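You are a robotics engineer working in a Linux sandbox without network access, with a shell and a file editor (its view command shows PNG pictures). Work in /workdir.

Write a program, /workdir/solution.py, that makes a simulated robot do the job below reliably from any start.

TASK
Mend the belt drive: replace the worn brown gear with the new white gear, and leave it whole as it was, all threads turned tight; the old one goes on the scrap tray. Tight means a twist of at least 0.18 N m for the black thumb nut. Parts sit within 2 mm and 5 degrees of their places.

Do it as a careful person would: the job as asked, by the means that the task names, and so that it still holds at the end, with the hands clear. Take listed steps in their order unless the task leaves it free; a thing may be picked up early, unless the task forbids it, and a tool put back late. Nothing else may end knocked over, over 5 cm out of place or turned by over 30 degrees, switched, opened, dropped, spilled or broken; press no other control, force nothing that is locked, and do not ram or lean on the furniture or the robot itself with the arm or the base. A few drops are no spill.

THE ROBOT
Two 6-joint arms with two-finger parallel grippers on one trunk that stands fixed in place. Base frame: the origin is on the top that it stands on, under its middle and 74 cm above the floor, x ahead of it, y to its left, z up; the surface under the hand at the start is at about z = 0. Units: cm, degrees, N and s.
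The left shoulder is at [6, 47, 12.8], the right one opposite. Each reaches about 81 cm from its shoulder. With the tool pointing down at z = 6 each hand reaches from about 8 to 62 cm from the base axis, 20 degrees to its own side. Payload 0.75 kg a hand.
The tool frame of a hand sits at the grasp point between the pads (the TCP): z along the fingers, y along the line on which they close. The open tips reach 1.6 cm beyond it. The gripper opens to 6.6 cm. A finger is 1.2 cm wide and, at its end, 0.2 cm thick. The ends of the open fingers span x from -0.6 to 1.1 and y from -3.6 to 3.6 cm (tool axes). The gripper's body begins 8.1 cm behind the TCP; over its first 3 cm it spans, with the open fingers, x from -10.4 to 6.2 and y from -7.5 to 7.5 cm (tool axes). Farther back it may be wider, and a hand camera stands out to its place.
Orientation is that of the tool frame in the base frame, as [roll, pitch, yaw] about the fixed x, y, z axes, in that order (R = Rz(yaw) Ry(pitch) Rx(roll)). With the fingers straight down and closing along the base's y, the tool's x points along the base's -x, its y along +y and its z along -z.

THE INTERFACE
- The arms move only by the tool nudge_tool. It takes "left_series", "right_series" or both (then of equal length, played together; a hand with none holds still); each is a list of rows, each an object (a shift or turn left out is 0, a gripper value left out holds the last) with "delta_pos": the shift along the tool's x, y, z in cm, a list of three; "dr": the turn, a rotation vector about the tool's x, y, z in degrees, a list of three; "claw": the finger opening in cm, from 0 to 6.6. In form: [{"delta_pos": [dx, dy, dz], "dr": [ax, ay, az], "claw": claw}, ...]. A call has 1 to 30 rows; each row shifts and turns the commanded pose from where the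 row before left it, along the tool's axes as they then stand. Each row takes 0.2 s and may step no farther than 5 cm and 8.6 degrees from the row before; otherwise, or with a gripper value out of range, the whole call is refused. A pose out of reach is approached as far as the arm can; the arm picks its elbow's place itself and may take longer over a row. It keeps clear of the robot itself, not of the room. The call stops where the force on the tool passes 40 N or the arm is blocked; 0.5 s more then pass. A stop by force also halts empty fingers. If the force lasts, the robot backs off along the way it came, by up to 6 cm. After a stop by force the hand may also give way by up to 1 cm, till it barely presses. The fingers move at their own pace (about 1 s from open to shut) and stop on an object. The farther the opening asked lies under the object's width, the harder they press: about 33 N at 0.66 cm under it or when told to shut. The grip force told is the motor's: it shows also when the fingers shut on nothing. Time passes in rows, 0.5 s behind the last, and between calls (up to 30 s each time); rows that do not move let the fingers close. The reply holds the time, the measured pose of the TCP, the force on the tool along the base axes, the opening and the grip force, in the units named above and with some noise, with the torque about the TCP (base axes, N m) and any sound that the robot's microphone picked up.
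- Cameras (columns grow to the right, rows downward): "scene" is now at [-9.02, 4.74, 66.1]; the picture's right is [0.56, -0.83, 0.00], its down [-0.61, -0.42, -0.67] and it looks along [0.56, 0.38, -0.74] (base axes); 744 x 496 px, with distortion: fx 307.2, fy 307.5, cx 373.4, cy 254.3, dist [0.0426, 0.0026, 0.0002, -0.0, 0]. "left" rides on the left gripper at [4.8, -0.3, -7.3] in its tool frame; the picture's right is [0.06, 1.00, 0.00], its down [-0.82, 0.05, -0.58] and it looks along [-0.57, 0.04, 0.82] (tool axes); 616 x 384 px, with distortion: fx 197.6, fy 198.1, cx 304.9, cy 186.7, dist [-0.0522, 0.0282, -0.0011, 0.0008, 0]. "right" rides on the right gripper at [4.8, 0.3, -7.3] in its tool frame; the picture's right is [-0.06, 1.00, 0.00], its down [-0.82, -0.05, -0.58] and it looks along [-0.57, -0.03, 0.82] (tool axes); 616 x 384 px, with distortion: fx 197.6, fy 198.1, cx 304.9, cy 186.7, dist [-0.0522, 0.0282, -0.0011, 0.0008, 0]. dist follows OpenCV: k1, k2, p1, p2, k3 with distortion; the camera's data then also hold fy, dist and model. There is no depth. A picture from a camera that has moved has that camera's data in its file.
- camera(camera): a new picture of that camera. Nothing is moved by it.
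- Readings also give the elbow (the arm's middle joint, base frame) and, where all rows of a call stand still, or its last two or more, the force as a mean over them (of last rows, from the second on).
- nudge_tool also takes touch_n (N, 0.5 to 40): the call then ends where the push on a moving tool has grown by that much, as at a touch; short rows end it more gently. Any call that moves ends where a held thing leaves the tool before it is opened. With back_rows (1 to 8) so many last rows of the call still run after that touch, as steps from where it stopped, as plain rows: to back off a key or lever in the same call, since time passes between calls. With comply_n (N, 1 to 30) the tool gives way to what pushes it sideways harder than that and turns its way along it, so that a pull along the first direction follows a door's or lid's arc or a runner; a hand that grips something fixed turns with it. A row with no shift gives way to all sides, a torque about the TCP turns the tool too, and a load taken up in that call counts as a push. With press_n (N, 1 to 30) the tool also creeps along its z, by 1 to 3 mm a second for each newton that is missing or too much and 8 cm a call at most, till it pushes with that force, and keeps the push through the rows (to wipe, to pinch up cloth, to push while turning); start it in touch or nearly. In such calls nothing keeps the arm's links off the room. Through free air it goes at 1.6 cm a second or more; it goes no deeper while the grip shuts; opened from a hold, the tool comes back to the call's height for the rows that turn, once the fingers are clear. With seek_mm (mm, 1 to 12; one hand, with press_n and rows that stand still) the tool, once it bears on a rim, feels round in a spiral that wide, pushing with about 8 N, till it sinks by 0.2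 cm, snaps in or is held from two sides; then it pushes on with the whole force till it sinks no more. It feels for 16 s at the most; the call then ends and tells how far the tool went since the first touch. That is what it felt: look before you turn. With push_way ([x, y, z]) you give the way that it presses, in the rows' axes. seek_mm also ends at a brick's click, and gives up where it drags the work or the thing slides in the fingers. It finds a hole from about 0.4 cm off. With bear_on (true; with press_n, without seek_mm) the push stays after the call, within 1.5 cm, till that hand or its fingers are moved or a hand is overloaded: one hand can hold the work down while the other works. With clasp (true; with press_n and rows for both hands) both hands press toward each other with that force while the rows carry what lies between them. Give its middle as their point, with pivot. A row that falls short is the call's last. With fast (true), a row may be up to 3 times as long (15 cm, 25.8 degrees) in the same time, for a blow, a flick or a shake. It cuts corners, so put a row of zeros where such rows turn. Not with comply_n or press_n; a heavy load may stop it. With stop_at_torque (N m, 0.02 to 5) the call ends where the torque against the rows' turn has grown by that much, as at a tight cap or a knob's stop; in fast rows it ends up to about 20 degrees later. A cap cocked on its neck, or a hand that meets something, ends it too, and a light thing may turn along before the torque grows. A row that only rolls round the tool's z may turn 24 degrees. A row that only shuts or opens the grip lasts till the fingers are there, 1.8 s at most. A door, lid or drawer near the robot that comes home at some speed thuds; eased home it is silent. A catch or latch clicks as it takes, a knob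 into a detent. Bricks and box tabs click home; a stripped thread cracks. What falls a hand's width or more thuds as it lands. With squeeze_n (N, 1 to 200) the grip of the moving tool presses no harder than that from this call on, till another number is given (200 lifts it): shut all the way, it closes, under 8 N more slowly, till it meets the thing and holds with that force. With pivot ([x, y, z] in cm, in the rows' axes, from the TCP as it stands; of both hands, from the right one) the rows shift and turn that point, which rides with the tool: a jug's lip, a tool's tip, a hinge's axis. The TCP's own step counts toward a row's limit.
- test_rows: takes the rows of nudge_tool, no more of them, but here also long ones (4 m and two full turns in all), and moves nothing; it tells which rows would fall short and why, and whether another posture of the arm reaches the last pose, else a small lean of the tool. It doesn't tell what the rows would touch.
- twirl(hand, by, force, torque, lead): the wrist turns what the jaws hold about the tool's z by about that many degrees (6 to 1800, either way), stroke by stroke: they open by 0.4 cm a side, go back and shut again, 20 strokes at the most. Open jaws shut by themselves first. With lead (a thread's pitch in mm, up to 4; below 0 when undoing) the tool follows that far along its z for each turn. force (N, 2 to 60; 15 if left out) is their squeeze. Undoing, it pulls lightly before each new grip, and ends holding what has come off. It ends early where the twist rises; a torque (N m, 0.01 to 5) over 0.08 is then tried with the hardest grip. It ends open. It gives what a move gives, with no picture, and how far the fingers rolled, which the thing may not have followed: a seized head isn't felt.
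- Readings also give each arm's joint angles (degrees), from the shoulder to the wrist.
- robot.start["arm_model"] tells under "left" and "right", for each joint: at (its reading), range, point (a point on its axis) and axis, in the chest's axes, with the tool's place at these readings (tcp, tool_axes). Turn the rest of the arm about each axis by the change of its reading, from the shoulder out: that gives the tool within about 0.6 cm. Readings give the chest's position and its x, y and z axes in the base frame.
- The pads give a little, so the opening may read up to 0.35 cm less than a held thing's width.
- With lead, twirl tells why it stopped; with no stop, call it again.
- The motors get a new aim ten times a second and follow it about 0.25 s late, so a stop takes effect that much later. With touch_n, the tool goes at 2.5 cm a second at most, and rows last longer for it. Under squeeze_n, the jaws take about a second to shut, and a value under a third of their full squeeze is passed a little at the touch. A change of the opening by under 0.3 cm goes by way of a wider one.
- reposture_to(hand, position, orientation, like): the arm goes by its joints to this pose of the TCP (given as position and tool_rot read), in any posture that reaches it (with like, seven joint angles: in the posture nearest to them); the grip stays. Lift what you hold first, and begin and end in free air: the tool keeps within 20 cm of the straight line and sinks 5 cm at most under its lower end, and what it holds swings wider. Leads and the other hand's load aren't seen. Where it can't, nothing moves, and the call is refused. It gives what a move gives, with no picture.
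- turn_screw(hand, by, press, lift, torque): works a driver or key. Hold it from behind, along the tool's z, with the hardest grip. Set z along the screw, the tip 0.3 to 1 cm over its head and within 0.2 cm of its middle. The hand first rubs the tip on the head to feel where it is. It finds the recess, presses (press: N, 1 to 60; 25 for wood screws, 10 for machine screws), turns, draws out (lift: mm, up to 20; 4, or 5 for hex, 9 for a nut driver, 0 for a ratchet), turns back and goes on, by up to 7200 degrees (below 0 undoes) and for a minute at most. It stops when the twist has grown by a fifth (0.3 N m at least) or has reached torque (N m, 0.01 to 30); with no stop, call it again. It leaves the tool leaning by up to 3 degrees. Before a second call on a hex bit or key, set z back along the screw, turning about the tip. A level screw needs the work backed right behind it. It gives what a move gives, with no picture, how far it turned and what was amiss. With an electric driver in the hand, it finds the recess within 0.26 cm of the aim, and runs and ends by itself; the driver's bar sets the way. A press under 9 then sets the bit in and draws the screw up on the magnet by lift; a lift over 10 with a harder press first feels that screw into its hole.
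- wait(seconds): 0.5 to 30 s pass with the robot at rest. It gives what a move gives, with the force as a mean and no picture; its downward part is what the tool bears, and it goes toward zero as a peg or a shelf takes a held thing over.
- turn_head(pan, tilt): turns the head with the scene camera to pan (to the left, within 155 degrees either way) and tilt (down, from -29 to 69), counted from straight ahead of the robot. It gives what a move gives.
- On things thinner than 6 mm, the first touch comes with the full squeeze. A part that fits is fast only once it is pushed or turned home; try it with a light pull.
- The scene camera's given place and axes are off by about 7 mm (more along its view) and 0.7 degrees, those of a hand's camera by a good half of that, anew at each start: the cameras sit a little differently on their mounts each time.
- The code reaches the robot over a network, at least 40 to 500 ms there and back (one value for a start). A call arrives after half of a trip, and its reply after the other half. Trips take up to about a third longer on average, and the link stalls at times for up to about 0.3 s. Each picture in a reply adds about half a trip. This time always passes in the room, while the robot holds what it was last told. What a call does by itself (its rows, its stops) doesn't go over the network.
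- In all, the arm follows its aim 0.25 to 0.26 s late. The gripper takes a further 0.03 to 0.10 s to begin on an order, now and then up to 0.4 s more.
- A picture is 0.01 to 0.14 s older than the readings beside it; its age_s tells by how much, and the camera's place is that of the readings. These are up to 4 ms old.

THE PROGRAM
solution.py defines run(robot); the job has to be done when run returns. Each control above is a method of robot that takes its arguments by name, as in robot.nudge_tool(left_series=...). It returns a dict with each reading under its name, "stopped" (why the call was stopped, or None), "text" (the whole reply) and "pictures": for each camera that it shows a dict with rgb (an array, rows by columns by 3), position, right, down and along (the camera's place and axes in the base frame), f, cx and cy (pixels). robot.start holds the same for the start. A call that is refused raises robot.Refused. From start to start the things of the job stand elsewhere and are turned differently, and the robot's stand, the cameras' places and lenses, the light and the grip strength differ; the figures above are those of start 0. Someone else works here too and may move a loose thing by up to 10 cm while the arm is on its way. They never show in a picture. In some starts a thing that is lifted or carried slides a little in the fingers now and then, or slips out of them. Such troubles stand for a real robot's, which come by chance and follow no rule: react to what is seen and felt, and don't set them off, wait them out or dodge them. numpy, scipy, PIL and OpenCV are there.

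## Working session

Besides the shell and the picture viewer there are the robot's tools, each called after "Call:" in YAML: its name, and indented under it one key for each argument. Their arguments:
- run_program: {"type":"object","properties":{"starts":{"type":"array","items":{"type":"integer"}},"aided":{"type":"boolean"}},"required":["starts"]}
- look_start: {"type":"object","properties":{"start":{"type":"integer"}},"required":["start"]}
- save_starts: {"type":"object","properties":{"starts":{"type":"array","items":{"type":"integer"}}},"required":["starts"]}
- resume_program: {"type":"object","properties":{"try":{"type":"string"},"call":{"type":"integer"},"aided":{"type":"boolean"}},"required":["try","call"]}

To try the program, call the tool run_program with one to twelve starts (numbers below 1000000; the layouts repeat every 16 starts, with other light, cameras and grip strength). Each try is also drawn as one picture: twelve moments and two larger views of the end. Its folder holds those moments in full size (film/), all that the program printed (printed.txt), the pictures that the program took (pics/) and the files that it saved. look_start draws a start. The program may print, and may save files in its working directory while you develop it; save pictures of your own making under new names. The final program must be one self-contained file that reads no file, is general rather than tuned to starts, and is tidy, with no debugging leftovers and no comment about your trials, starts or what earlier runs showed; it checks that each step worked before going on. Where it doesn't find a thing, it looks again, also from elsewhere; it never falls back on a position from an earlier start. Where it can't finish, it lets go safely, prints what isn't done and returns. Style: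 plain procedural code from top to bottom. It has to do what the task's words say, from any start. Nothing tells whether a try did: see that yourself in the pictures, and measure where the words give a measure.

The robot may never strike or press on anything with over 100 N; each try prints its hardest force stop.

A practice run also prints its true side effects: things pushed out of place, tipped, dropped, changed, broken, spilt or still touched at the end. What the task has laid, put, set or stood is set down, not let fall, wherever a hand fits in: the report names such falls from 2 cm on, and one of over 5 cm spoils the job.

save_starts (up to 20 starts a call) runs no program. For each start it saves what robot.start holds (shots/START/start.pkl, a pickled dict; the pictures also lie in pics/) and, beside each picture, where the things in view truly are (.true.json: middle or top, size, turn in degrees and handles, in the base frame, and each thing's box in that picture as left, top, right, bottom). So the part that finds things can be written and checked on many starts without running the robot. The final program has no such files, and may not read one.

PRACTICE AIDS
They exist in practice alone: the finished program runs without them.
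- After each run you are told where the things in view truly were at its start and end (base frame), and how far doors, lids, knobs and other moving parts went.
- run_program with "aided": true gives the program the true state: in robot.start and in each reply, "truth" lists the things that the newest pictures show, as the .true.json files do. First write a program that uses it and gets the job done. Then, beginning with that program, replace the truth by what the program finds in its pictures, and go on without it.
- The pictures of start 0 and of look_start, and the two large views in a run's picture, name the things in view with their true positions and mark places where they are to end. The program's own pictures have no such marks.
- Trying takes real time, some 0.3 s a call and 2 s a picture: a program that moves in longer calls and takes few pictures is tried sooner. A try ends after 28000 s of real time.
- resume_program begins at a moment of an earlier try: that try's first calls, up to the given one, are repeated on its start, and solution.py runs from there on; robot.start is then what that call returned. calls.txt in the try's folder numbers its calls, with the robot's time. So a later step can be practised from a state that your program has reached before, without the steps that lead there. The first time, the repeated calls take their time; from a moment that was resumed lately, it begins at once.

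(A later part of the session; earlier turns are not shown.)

```bash
cd /workdir && wc -l src/* && cat src/60_job.py src/90_run.py
```

```text
   15 src/00_head.py
  213 src/20_fit.py
   62 src/30_shapes.py
  178 src/40_arm.py
  221 src/50_see.py
   62 src/55_room.py
  306 src/60_job.py
   33 src/90_run.py
 1090 total


# ---------------------------------------------------------------- finding and taking a part

def likely_places(job, picture, name):
    """Places on the table within reach where a picture shows a part's colour, other than another part's."""
    places = patches(picture, PARTS[name].colour, *PARTS[name].patch)
    places = places[(norm(places - SHOULDER, axis=1) < 75) & (depth_in_unknown(job, places) < PARTS[name].radius + 2.5)]
    for other, frame in job.places.items():
        if other != name and PARTS[other].colour == PARTS[name].colour:
            places = places[norm(places - frame[:3, 3], axis=1) > 2]
    return places[:5]


def spot_part(job, picture, name):
    """A part's pose on the table anywhere in a picture, or None."""
    part = PARTS[name]
    sigma = (0.2 + 0.08 * part.patch[1],) * 2 + (0.1, 0.5, 0.5, 5)
    matches = [match(job, picture, name, pose(place, about_z(yaw)), sigma, 0 if part.period else 3)
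               for place in likely_places(job, picture, name) for yaw in range(0, part.period or 1, 15)]
    agreement, found = max(matches, key=lambda entry: entry[0], default=(0, None))
    return found if agreement > part.least else None


def look_down_on(job, place, name):
    """A picture of a place on the table, from as low as is safe."""
    views = []
    for height in (TRAVEL_HEIGHT, 23, 32):
        target = upright((*place[:2], 0), bearing(pose(place)))
        lean = lean_needed(target, 1.1 * height)
        views.append(leaned(target, lean) @ pose((0, 0, -height / np.cos(np.radians(lean)))))
    roomy = clearances(job, views, name) > 0.5
    travel(job, views[np.argmax(roomy) if roomy.any() else -1])
    return look(job)


def places_to_look(job, name):
    """Where a part last was, where the head sees its colour, and all round the drive."""
    if name in job.places:
        yield job.places[name][:3, 3]
    yield from likely_places(job, look_from_head(job), name)[:2]
    for step in ((8, 0, 0), (-12, 0, 0), (-8, 20, 0), (8, 22, 0), (-12, -16, 0), (6, -16, 0)):
        yield job.drive[:3, 3] + step


def find_part(job, name):
    """Searches the table till a part shows right under the hand."""
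    set_claw(job, WIDE_OPEN)
    for place in places_to_look(job, name):
        for _ in range(3):
            found = spot_part(job, look_down_on(job, place, name), name)
            if found is None:
                break
            if norm(found[:2, 3] - place[:2]) < 1.5:
                job.places[name] = found
                return
            place = found[:3, 3]
    raise RuntimeError("it is nowhere to be seen")


def on_its_pin(job, name):
    return name in job.places and norm(gap(seat_of(job, name), job.places[name])[:2]) < 0.6


def height_on_pin(job, picture, name):
    """Measures how far over its seat a part is."""
    seat, part, last = seat_of(job, name), PARTS[name], job.places.pop(name)
    if not part.period:
        seat = pose(seat[:3, 3], about_z(yaw_of(last)))
    for height in (min(gap(seat, last)[2], part.entry), part.thread, 0.8, 2.0):
        if locate(job, picture, name, raised(seat, height), (0.05, 0.05, 0.15, 1.5, 1.5, 0.5)):
            return gap(seat, job.places[name])[2]
    raise RuntimeError("it isn't on its pin")


def grip_pose(job, name, yaw, lean=0):
    return leaned(upright(apply(job.places[name], (0, 0, PARTS[name].grip + 0.007 * abs(lean))), yaw), lean)


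def grip(job, name, goal, squeeze=200):
    """Shuts the fingers on a part that is between them."""
    if not settle(job, goal, 0.08) and not settle(job, goal, 0.2):
        raise RuntimeError("the fingers don't get round it")
    if abs(set_claw(job, 0, squeeze_n=squeeze) - PARTS[name].width) > 0.4:
        release(job, name)
        raise RuntimeError("the fingers missed it")
    st(job, 'grip')  #DEV


def release(job, name):
    job.held = None
    set_claw(job, PARTS[name].width + 1.3)
    st(job, 'released')  #DEV


def grip_choices(job, name, lean):
    place = job.places[name]
    if lean:
        return [grip_pose(job, name, bearing(place), lean)]
    if on_its_pin(job, name):
        return [grip_pose(job, name, working_yaw(job))]
    if PARTS[name].period:
        return [grip_pose(job, name, yaw_of(place) + turn) for turn in (0, 180)]
    return ([grip_pose(job, name, bearing(place) + roll) for roll in range(-165, 166, 15)]
            + [grip_pose(job, name, bearing(place), degrees) for degrees in (-24, -12, 12, 24, 36)])


def reach_round(job, name, lean):
    """Takes a close look at a part, and lowers the open fingers round it; returns the pose to grip it in."""
    place, goal = job.places[name], roomiest(job, grip_choices(job, name, lean), name)
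    travel(job, raised(goal, 3.5))
    set_claw(job, PARTS[name].width + 1.3)
    picture = look(job)
    if on_its_pin(job, name):
        job.untouched = [other for other in job.untouched if other != name]
        sight_drive(job, picture)
        height_on_pin(job, picture, name)
    elif not locate(job, picture, name, place, (0.25, 0.25, 0.05, 0.5, 0.5, 1.5)):
        raise RuntimeError("it isn't where it was")
    found = job.places[name]
    goal = pose(found[:3, 3], about_z(yaw_of(found) - yaw_of(place))) @ pose(-place[:3, 3]) @ goal
    settle(job, raised(goal, 2.6), 0.15)
    if not move(job, raised(goal, 0.2), 1.0, touch_n=22):
        raise RuntimeError("the fingers met something on the way down")
    return goal


def measure_hold(job, picture):
    """Measures how the held part sits in the fingers, in which it may have slid."""
    name, guess = job.held, hand_pose(job) @ job.hold
    slid = [match(job, picture, name, raised(guess, -drop), (0.15, 0.04, 0.2, 1, 3, 1), 4) for drop in (0, 0.5, 1, 1.5)]
    best = np.argmax([agreement for agreement, _ in slid] + np.array([0.03, 0, 0, 0]))
    if not locate(job, picture, name, slid[best][1], (0.15, 0.03, 0.1, 0.5, 3, 1), 8):
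        raise RuntimeError("it doesn't show between the fingers")
    note('HOLD', name, *dev_gap(guess, job.places[name]))  #DEV
    job.hold = inv(hand_pose(job)) @ job.places[name]


def roll_back_to(job, name, roll):
    """Turns the open fingers back round a nut; returns the pose to grip it in again."""
    seat = seat_of(job, name)
    settle(job, upright((*seat[:2, 3], job.places[name][2, 3] + PARTS[name].grip + 0.2), yaw_of(hand_pose(job))), 0.25)
    play(job, roll_rows(joint_angles(job.reading)[5] - roll))
    height = height_on_pin(job, look(job), name)
    return upright(seat[:3, 3] + (height + PARTS[name].grip) * UP, bearing(seat) + roll)


def unscrew(job, name):
    """Turns a nut stroke by stroke till a light pull lifts it."""
    for _ in range(14):
        grip(job, name, roll_back_to(job, name, -160))
        play(job, roll_rows(-320))
        here = hand_pose(job)
        st(job, 'rolled')  #DEV
        move(job, raised(here, 0.35))
        st(job, 'pull')  #DEV
        if gap(here, hand_pose(job))[2] > 0.18:
            return
        release(job, name)
    raise RuntimeError("it doesn't come off its thread")


def take(job, name, lean=0):
    """Gets a part into the hand, from its pin or from the table."""
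    if job.held == name:
        return
    part, from_pin = PARTS[name], on_its_pin(job, name)
    if not from_pin:
        find_part(job, name)
    goal = reach_round(job, name, lean)
    if from_pin and part.thread:
        unscrew(job, name)
        job.hold = inv(upright(part.grip * UP, 0))
    else:
        grip(job, name, goal)
        place = job.places[name]
        job.hold = inv(goal) @ pose(place[:3, 3], about_z(yaw_of(place if part.period else goal)))
    job.held = name
    if not move(job, raised(hand_pose(job), part.entry + 1 if from_pin else 2), 0.5):
        release(job, name)
        raise RuntimeError("it sticks")
    st(job, 'lifted')  #DEV
    measure_hold(job, look(job))


# ---------------------------------------------------------------- putting a part down or on

def holding_at(job, place, yaw=None):
    """The tool pose that brings the held part to a place; a round part may be given any yaw."""
    if not PARTS[job.held].period:
        place = pose(place[:3, 3], about_z(yaw))
    return place @ inv(job.hold)


def lower_onto(job, place, yaw):
    """Feels its way down with the held part in short steps; returns how far over the place it came to rest."""
    goal = holding_at(job, place, yaw)
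    height, stalls = gap(goal, hand_pose(job))[2], 0
    while height > -0.8 and stalls < (1 if height < 0.1 else 2):
        went = move(job, raised(goal, height - 0.28))
        before, height = height, gap(goal, hand_pose(job))[2]
        pushing = job.reading["left_ft_force"][2] > 7.5
        stalls = 0 if went and before - height > 0.08 else stalls + (1 if pushing else 0.5)
        note('  lower', gap(goal, hand_pose(job))[:3], job.reading['left_ft_force'], job.reading['left_ft_torque'])  #DEV
    if height > 0.15:
        measure_hold(job, look(job))
    return gap(place, job.places[job.held])[2]


def set_down(job, place):
    """Sets the held part down on a level place, and checks that it stands there."""
    name = job.held
    goal = roomiest(job, [holding_at(job, place, bearing(place) + roll) for roll in range(-150, 151, 30)], name)
    yaw = yaw_of(goal @ job.hold)
    travel(job, raised(goal, 3.5))
    measure_hold(job, look(job))
    move(job, raised(holding_at(job, place, yaw), 0.8), 1.0, touch_n=22)
    if all(lower_onto(job, place, yaw) > 0.4 for _ in range(2)):
        job.bare &= norm(GRID - place[:3, 3], axis=-1) > 4
        move(job, raised(hand_pose(job), 3))
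        raise RuntimeError("something lies in its way")
    release(job, name)
    move(job, raised(hand_pose(job), 3.5), 1.0)
    if not locate(job, look(job), name, job.places[name], (0.25, 0.25, 0.15, 1.5, 1.5, 1.5)):
        raise RuntimeError("it isn't where it was set down")


def slide_on(job):
    """Lowers the held part over its pin, down to its seat or to the start of its thread."""
    name, part, yaw = job.held, PARTS[job.held], working_yaw(job)
    for attempt in range(6):
        travel(job, raised(holding_at(job, seat_of(job, name), yaw), part.entry + 1.2))
        picture = look(job)
        sight_drive(job, picture)
        measure_hold(job, picture)
        rest = raised(seat_of(job, name), part.thread)
        settle(job, raised(holding_at(job, seat_of(job, name), yaw), part.entry + 0.25))
        for twist in (0, 5, 10, 3, -4, -9) if "gear" in name else (0, 0):
            height = lower_onto(job, rest, yaw + twist)
            if not 0.15 < height < part.entry - part.thread - 0.3:
                break
        note('slide_on', name, attempt, twist, height)  #DEV
        if height < 0.25:
            release(job, name)
            return
        move(job, raised(hand_pose(job), part.entry - part.thread + 1 - height), 0.5)
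        yaw += 4
    raise RuntimeError("it doesn't go onto its pin")


def screw_down(job, name):
    """Runs a nut down with a light grip till it meets the cover."""
    goal = roll_back_to(job, name, 160)
    for _ in range(14):
        near = gap(seat_of(job, name), job.places[name])[2] < 0.14
        grip(job, name, goal, 10)
        stopped = not play(job, roll_rows(320, 10.9 if near else 23.9), stop_at_torque=0.08)
        st(job, 'rolled')  #DEV
        release(job, name)
        goal = roll_back_to(job, name, 160)
        if stopped and gap(seat_of(job, name), job.places[name])[2] < 0.12:
            return goal
    raise RuntimeError("it doesn't run down its thread")


def tighten(job, name, goal):
    """Twists a seated nut with the hardest grip, in small steps; tells whether it got well tight."""
    grip(job, name, goal)
    twists = [0]
    while len(twists) < 15 and np.mean(twists[-2:]) < 0.33:
        play(job, roll_rows(2))
        twists.append(job.reading["left_ft_torque"][2])
        st(job, 'twist')  #DEV
    release(job, name)
    return np.mean(twists[-2:]) > 0.28


# ---------------------------------------------------------------- the steps of the job

def lay_aside(job, name):
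    look_from_head(job)
    take(job, name)
    set_down(job, free_place(job, name))


def scrap(job, name):
    floor = raised(job.places["tray"], 0.4)
    take(job, name, lean_needed(upright(floor[:3, 3] + 6.5 * UP, 0)))
    set_down(job, floor)


def mount(job, name):
    take(job, name)
    slide_on(job)
    if PARTS[name].thread:
        if not any(tighten(job, name, screw_down(job, name)) for _ in range(3)):
            raise RuntimeError("it doesn't get tight")
    move(job, raised(hand_pose(job), 3.5), 1.0)
    if height_on_pin(job, look(job), name) > 0.15 or tilt_of(job.places[name]) > 3:
        raise RuntimeError("it doesn't sit on its seat")


STEPS = [(find_part, "tray"), (find_part, "white gear"),
         (lay_aside, "first nut"), (lay_aside, "second nut"), (lay_aside, "cover"), (lay_aside, "blue gear"),
         (scrap, "brown gear"),
         (mount, "white gear"), (mount, "blue gear"), (mount, "cover"), (mount, "second nut"), (mount, "first nut")]


def new_job(robot):
    start = robot.start
    return SimpleNamespace(
        robot=robot, reading=start, arm=start["arm_model"]["left"],
        chest=pose(start["chest position"], np.transpose(start["chest axes"])),
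        offsets=np.zeros(7), mount=None, head_shift=np.zeros(3), drive=None, first_yaw=0.0, sightings=[],
        untouched=["first nut", "second nut", "cover", "blue gear", "brown gear"], places={}, held=None, hold=None,
        table_colour={}, bare=np.zeros(GRID.shape[:2], bool))


def persist(job, step, name):
    """Does one step, and begins it again after a setback."""
    for tries_left in (3, 2, 1, 0):
        try:
            note('=====', step.__name__, name, job.reading['time'])  #DEV
            return step(job, name)
        except RuntimeError as setback:
            note('SETBACK', name, setback)  #DEV
            print(f"{name}: {setback}")
            if not tries_left:
                raise


def run(robot):
    job = new_job(robot)
    clear_right_hand(job)
    find_drive(job)
    for step, name in STEPS:
        persist(job, step, name)
    move(job, raised(hand_pose(job), 8))
    look(job)  #DEV
```

```bash
cd /workdir && cat src/00_head.py src/20_fit.py src/30_shapes.py
```

```text
"""Mends the belt drive with the left arm: swaps the worn brown gear for the new white one.

Poses are 4 x 4 matrices in cm, with the table at z = 0. The hand camera's mount is measured on the
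fingers, and the arm's joint offsets on the drive. Each part is then located by its edges, where it
lies and again in the hand.
"""
from types import SimpleNamespace

import cv2
import numpy as np
from numpy.linalg import inv, norm
from scipy import ndimage
from scipy.optimize import least_squares
from scipy.spatial.transform import Rotation

# ---------------------------------------------------------------- poses and pictures

def pose(place=(0, 0, 0), axes=np.eye(3)):
    frame = np.eye(4)
    frame[:3, :3], frame[:3, 3] = axes, place
    return frame


def about_z(degrees):
    return Rotation.from_euler("z", degrees, degrees=True).as_matrix()


def apply(frame, points):
    return np.asarray(points, float) @ frame[:3, :3].T + frame[:3, 3]


def gap(start, end):
    """Shift and rotation vector that lead from one pose to another."""
    return np.r_[end[:3, 3] - start[:3, 3], Rotation.from_matrix(end[:3, :3] @ start[:3, :3].T).as_rotvec()]


def moved(frame, step):
    return pose(frame[:3, 3] + step[:3], Rotation.from_rotvec(step[3:]).as_matrix() @ frame[:3, :3])


def yaw_of(frame):
    return np.degrees(np.arctan2(-frame[0, 1], frame[1, 1]))


def tilt_of(frame):
    return np.degrees(np.arccos(np.clip(frame[2, 2], -1, 1)))


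def wrapped(angle, period=360):
    return (angle + period / 2) % period - period / 2


def camera_pose(picture):
    axes = np.array([picture["right"], picture["down"], picture["along"]], float).T
    return pose(picture["position"], Rotation.from_matrix(axes).as_matrix())


def project(picture, points):
    """Pixels of points given in the camera's frame."""
    depth = np.maximum(points[..., 2], 0.1)
    x, y = np.clip(points[..., 0] / depth, -4, 4), np.clip(points[..., 1] / depth, -4, 4)
    k1, k2, p1, p2, k3 = picture.get("dist", np.zeros(5))
    r2 = x * x + y * y
    gain = 1 + r2 * (k1 + r2 * (k2 + r2 * k3))
    u = x * gain + 2 * p1 * x * y + p2 * (r2 + 2 * x * x)
    v = y * gain + 2 * p2 * x * y + p1 * (r2 + 2 * y * y)
    return np.stack([picture["f"] * u + picture["cx"], picture.get("fy", picture["f"]) * v + picture["cy"]], -1)


def sample(image, pixels):
    flat = pixels.reshape(-1, pixels.shape[-2], 2).astype(np.float32)
    values = cv2.remap(image.astype(np.float32), flat, None, cv2.INTER_LINEAR, borderMode=cv2.BORDER_REPLICATE)
    return values.reshape(pixels.shape[:-1] + image.shape[2:])


def in_view(picture, pixels):
    rows, columns = picture["rgb"].shape[:2]
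    inside = ((pixels > 3) & (pixels < (columns - 4, rows - 4))).all(-1)
    if "fingers" in picture:
        inside &= sample(picture["fingers"], pixels) < 0.5
    return inside


# ---------------------------------------------------------------- fitting a shape's edges to a picture

def spans(count):
    """Five fractions inside each of so many equal pieces of 0..1."""
    return (np.arange(count)[:, None] + np.linspace(0.1, 0.9, 5)) / count


def line(start, end, piece=0.8):
    start, end = np.array(start, float), np.array(end, float)
    return start + spans(max(1, round(norm(end - start) / piece)))[..., None] * (end - start)


def rim(x, y, z, radius, count=0):
    angle = 2 * np.pi * spans(count or round(5 + 9 * radius))
    return np.stack([x + radius * np.cos(angle), y + radius * np.sin(angle), np.full_like(angle, z)], -1)


def outline(shape, eye):
    """Short pieces of a shape's edges, with the contours that its cylinders and slabs show to the eye."""
    pieces = list(shape["edges"])
    for x, y, foot, top, radius in shape.get("flanks", ()):
        away = eye[:2] - (x, y)
        if norm(away) > 1.5 * radius:
            for side in (-1, 1):
                angle = np.arctan2(away[1], away[0]) + side * np.arccos(radius / norm(away))
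                at = (x + radius * np.cos(angle), y + radius * np.sin(angle))
                pieces.append(line((*at, foot), (*at, top)))
    for x, y, foot, top, half_x, half_y in shape.get("slabs", ()):
        corners = np.array([(-1, -1), (1, -1), (1, 1), (-1, 1)]) * (half_x, half_y) + (x, y)
        for start, end in zip(corners, np.roll(corners, 1, 0)):
            middle = (start + end) / 2
            height = foot if (eye[:2] - middle) @ (middle - (x, y)) > 0 else top
            pieces.append(line((*start, height), (*end, height), 1.0))
    return np.concatenate(pieces)


def joined(*members):
    """One shape out of several, each given with its place."""
    whole = {"edges": [edge + place for shape, place in members for edge in shape["edges"]]}
    for kind in ("flanks", "slabs", "solids", "sheets"):
        whole[kind] = [(x + place[0], y + place[1], foot + place[2], top + place[2], *size)
                       for shape, place in members for x, y, foot, top, *size in shape.get(kind, ())]
    return whole


def hidden(points, bodies):
    """Which points lie behind one of the bodies, each a shape with its pose, all in the camera's frame."""
    behind = np.zeros(points.shape[:-1], bool)
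    for shape, frame in bodies:
        local, eye = apply(inv(frame), points), inv(frame)[:3, 3]
        way = eye - local + 1e-9
        flat, flat_way = local[..., :2], way[..., :2]
        for x, y, foot, top, radius in shape.get("solids", ()):
            ends = np.clip((np.array([foot + 0.02, top - 0.02]) - local[..., 2:]) / way[..., 2:], 0, 1)
            first, last = ends.min(-1), ends.max(-1)
            nearest = np.clip((((x, y) - flat) * flat_way).sum(-1) / (flat_way ** 2).sum(-1), first, last)
            behind |= (last > first) & (norm(flat + nearest[..., None] * flat_way - (x, y), axis=-1) < radius - 0.01)
        for x, y, foot, top, *half in shape.get("sheets", ()):
            part = (foot - local[..., 2]) / way[..., 2]
            behind |= (part > 0) & (part < 1) & (abs(flat + part[..., None] * flat_way - (x, y)) < half).all(-1)
    return behind


def edge_candidates(picture, pixels, normals, reach):
    """Offsets and weights of the clearest steps in colour across each piece."""
    offsets = np.arange(-reach - 2, reach + 2.1, 0.5)
    across = pixels[:, :, None] + offsets[:, None] * normals[:, :, None]
    profile = sample(picture["rgb"], across).mean(1)
    slope = 2 * norm(ndimage.gaussian_filter1d(profile, 1.2, axis=1, order=1, mode="nearest"), axis=-1) / np.sqrt(3)
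    before, here, after = slope[:, 2:-4], slope[:, 3:-3], slope[:, 4:-2]
    peaks = np.where((here > before) & (here >= after) & (here > 0.8), here, 0)
    places = offsets[3:-3] + 0.25 * np.clip((after - before) / np.maximum(2 * here - before - after, 1e-6), -1, 1)
    clearness = peaks / (peaks + 3) * peaks / (ndimage.maximum_filter1d(peaks, 13, axis=1) + 1e-6)
    best = np.argsort(-clearness, axis=1)[:, :int(2 + reach / 2)]
    return np.take_along_axis(places, best, 1), np.take_along_axis(clearness, best, 1)


def best_step(slopes, offsets, weights, start, guesses, widths):
    """From many first guesses, the change of pose (in prior sigmas) that puts most pieces on edges."""
    steps = guesses
    for width in widths:
        miss = offsets - (steps @ slopes.T)[:, :, None]
        pull = weights * np.exp(-0.5 * (miss / width) ** 2)
        total = pull.sum(-1) + 1e-9
        trust = total / (total + 0.15) * weights.max(-1) / width ** 2
        normal = (trust[:, None, :] * slopes.T) @ slopes + np.eye(6)
        wanted = (trust * (pull * offsets).sum(-1) / total) @ slopes - start
        steps = np.linalg.solve(normal, wanted[..., None])[..., 0]
    miss = offsets - (steps @ slopes.T)[:, :, None]
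    agreement = (weights * np.exp(-0.5 * (miss / 0.7) ** 2)).max(-1)
    winner = np.argmax(agreement.sum(-1) - 0.15 * ((steps + start) ** 2).sum(-1))
    return steps[winner], agreement[winner], normal[winner]


def fit(picture, shape, guess, sigma, others=(), pivot=(0, 0, 0)):
    """Pose of a shape in the camera's frame, near a guess.

    sigma is the guess's doubt in the shape's axes (cm, then degrees about the pivot). Returns the pose,
    the share of the shape's visible edges that the picture confirms, and the remaining covariance.
    """
    scale = np.r_[sigma[:3], np.radians(sigma[3:])]

    def placed(change):
        return guess @ moved(pose(pivot), change * scale) @ inv(pose(pivot))

    change = np.zeros(6)
    for attempt in range(3):
        frame = placed(change)
        pieces = outline(shape, inv(frame)[:3, 3])
        points = apply(frame, pieces)
        pixels = project(picture, points)
        seen = (in_view(picture, pixels) & (points[..., 2] > 1) & ~hidden(points, [(shape, frame), *others])).all(1)
        if seen.sum() < 6:
            return guess, 0.0, np.diag(scale ** 2)
        pieces, pixels = pieces[seen], pixels[seen]
        normals = np.gradient(pixels, axis=1)[..., ::-1] * (1, -1)
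        normals /= norm(normals, axis=-1, keepdims=True) + 1e-9
        shifted = np.array([project(picture, apply(placed(change + 1e-3 * axis), pieces)) for axis in np.eye(6)])
        slopes = 1e3 * ((shifted - pixels) * normals).sum(-1).mean(-1).T
        if attempt == 0:
            reach = np.clip(np.ceil(2.5 * np.percentile(norm(slopes, axis=1), 80)), 4, 24)
            guesses = np.random.default_rng(0).normal(size=(200, 6)) * np.linspace(0, 1.5, 200)[:, None] ** 0.5
            widths = np.geomspace(max(reach / 6, 1.5), 0.7, 9)
        else:
            reach, guesses, widths = 3, np.zeros((1, 6)), (0.8, 0.6, 0.5, 0.5)
        step, agreement, normal = best_step(slopes, *edge_candidates(picture, pixels, normals, reach),
                                            change, guesses, widths)
        change = change + step
    return placed(change), agreement.mean(), inv(normal) * np.outer(scale, scale)




def search(picture, shape, guess, sigma, enough, others=(), pivot=(0, 0, 0), tries=40):
    """Like fit, for a rough guess: starts again at random until the picture confirms enough."""
    scale = np.r_[sigma[:3], np.radians(sigma[3:])]
    dice = np.random.default_rng(1)
    best = fit(picture, shape, guess, sigma, others, pivot)
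    for attempt in range(tries):
        if best[1] > enough:
            break
        start, spread = (best[0], 0.6) if attempt % 2 else (guess, 1.2)
        start = start @ moved(pose(pivot), spread * scale * dice.normal(size=6)) @ inv(pose(pivot))
        best = max(best, fit(picture, shape, start, np.multiply(sigma, 0.5), others, pivot), key=lambda f: f[1])
    return best


# ---------------------------------------------------------------- the things of the job
# A shape lists its edges, and as (x, y, foot, top, size) its visible cylinders (flanks) and boxes (slabs)
# and the cylinders (solids) and plates (sheets) that hide what is behind them.

POST = {"edges": [rim(0, 0, 5.21, 0.8), rim(0, 0, 8.7, 0.8), rim(0, 0, 10.52, 0.19, 5)],
        "flanks": [(0, 0, 5.3, 8.6, 0.8), (0, 0, 8.8, 10.3, 0.28)],
        "solids": [(0, 0, 5.21, 8.7, 0.8), (0, 0, 8.7, 10.3, 0.28)]}
FOOT = {"edges": [rim(0, 0, 0.5, 0.39, 6)]}
AXLES = [(0, 0.75, 5.5, 8.9, 0.295), (0, -3.5, 6.5, 8.9, 0.295), (0, -3.5, 5.25, 6.3, 0.7)]
PLATE = {"edges": [rim(0, 4.8, 6.23, 0.967), rim(0, 4.8, 6.5, 0.245), rim(0, -3.5, 6.33, 0.7), rim(0, -3.5, 5.21, 0.7)],
         "flanks": AXLES, "solids": AXLES + [(0, 4.8, 5.4, 6.0, 1.4)], "sheets": [(0, 0, 4.9, 5.2, 4.6, 10.9)],
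         "slabs": [(0, 0, 5.16, 5.16, 4.45, 10.75)]
         + [(x, y, 0.25, 0.25, 0.87, 0.96) for x in (-3, 3) for y in (-11.6, 11.6)]}
FRAME = joined((PLATE, (0, 0, 0)), (POST, (0, 8.8, 0)), (POST, (0, -8.8, 0)),
               *[(FOOT, (x, y, 0)) for x in (-3, 3) for y in (-11.8, 11.8)])
NUT = {"edges": [rim(0, 0, 1.48, 1.246, 20), rim(0, 0, 1.5, 0.32), rim(0, 0, 0.54, 1.253, 20)],
       "flanks": [(0, 0, 0.6, 1.4, 1.253)], "solids": [(0, 0, 0.54, 1.48, 1.25), (0, 0, 0, 0.5, 0.7)]}
COVER = {"edges": [rim(0, 0, 2.72, 0.955)] + [line((-2.5, y, 0.02), (2.5, y, 0.02), 1) for y in (-9.02, 11.78)],
         "slabs": [(0, 1.38, 0.02, 0.6, 2.5, 10.4)],
         "flanks": [(0, 0, 1.3, 2.7, 0.975)], "solids": [(0, 0, 0.6, 2.72, 0.96)]}
HUB_GEAR = {"edges": [rim(0, 0, 0.78, 2.565), rim(0, 0, 0.78, 1.1), rim(0, 0, 2.17, 1.1), rim(0, 0, 2.2, 0.35)],
            "flanks": [(0, 0, 0.9, 2.0, 1.1)], "solids": [(0, 0, 0, 0.78, 3), (0, 0, 0.78, 2.17, 1.1)]}
DOUBLE_GEAR = {"edges": [rim(0, 0, 0.82, 2.567), rim(0, 0, 3.0, 1.159), rim(0, 0, 3.0, 0.34)],
               "solids": [(0, 0, 0, 0.82, 3), (0, 0, 0.82, 2.8, 1.6)]}
TRAY = {"edges": [], "slabs": [(0, 0, 2.1, 2.1, 5.5, 5.5)]}

# Colours as (log brightness, log red over green, log blue over green) against the table's, with their spreads.
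BLACK = ((-1.3, 0.02, 0.01), (0.55, 0.12, 0.12))
RED = ((-0.6, 0.98, -0.11), (0.8, 0.3, 0.15))
BLUE = ((-0.7, -0.63, 0.47), (0.8, 0.22, 0.18))
BROWN = ((-0.6, 0.3, -0.37), (0.8, 0.12, 0.13))
WHITE = ((0.0, 0.04, -0.08), (0.8, 0.04, 0.04))


def kind(shape, colour, patch, height, radius, seat=None, grip=0.0, width=0.0, entry=0.0, thread=0.0, period=0, least=0.45):
    """patch: height and radius of the disc that shows the colour; seat: its place on the drive; grip: the TCP's
    height over its foot; entry: how far over the seat it meets its pin; period: of its looks in yaw, if it shows."""
    return SimpleNamespace(**locals())


PARTS = {
    "first nut": kind(NUT, BLACK, (1.2, 1.2), 1.5, 1.3, (0, 8.8, 9.3), 2.0, 2.45, 1.2, thread=0.57),
    "second nut": kind(NUT, BLACK, (1.2, 1.2), 1.5, 1.3, (0, -8.8, 9.3), 2.0, 2.45, 1.2, thread=0.57),
    "cover": kind(COVER, RED, (2.2, 1.0), 2.8, 3.3, (0, -1.38, 8.7), 2.85, 1.87, 1.8, period=360, least=0.33),
    "blue gear": kind(HUB_GEAR, BLUE, (0.8, 2.6), 2.2, 3, (0, -3.5, 6.35), 2.75, 2.08, 3.0),
    "brown gear": kind(DOUBLE_GEAR, BROWN, (1.0, 2.6), 3.0, 3, (0, 0.75, 5.4), 2.85, 3.02, 3.9),
    "white gear": kind(DOUBLE_GEAR, WHITE, (1.0, 2.6), 3.0, 3, (0, 0.75, 5.4), 2.85, 3.02, 3.9),
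    "tray": kind(TRAY, RED, (1.5, 5.5), 2.2, 7.8, period=90),
}

# Corners on one finger (tool axes, y counted from its pad), and which of them are joined by straight edges.
FINGER = np.array([(0.855, 0.047, 1.748), (-0.122, -0.006, 1.6), (1.888, 2.419, -3.513), (-2.219, 0.579, -4.229),
                   (1.045, 0.62, -4.315), (1.724, 0.699, -5.029), (1.354, 0.735, -5.564), (-0.868, 0.718, -5.562)])
FINGER_EDGES = [(0, 2), (0, 1), (1, 3), (4, 5), (6, 7)]
FINGER_CONTOUR = np.vstack([FINGER[[3, 1, 0, 2]], [(2.4, 2.6, -3.9), (2.4, 7, -3.9), (-3, 7, -7), (-3, 0.6, -6.5)]])
# Points on the outside of the half open hand: its fingers, their rail, and the two cameras.
HAND = np.concatenate([line(start, end, 1.5).reshape(-1, 3)[::2] * (1, side, 1) for side in (1, -1) for start, end in [
    ((0.9, 2.4, 1.7), (2.4, 5, -4)), ((-0.2, 2.4, 1.7), (-2.4, 5, -4)), ((0, 5, -4), (0, 6, -8)),
    ((2.5, 0, -8.1), (2.5, 7.5, -8.1)), ((-2.5, 0, -8.1), (-2.5, 7.5, -8.1)),
    ((2.5, 1, -8), (6.4, 1, -7)), ((-2.5, 2.2, -8.1), (-10.6, 2.2, -8.1))]])
```

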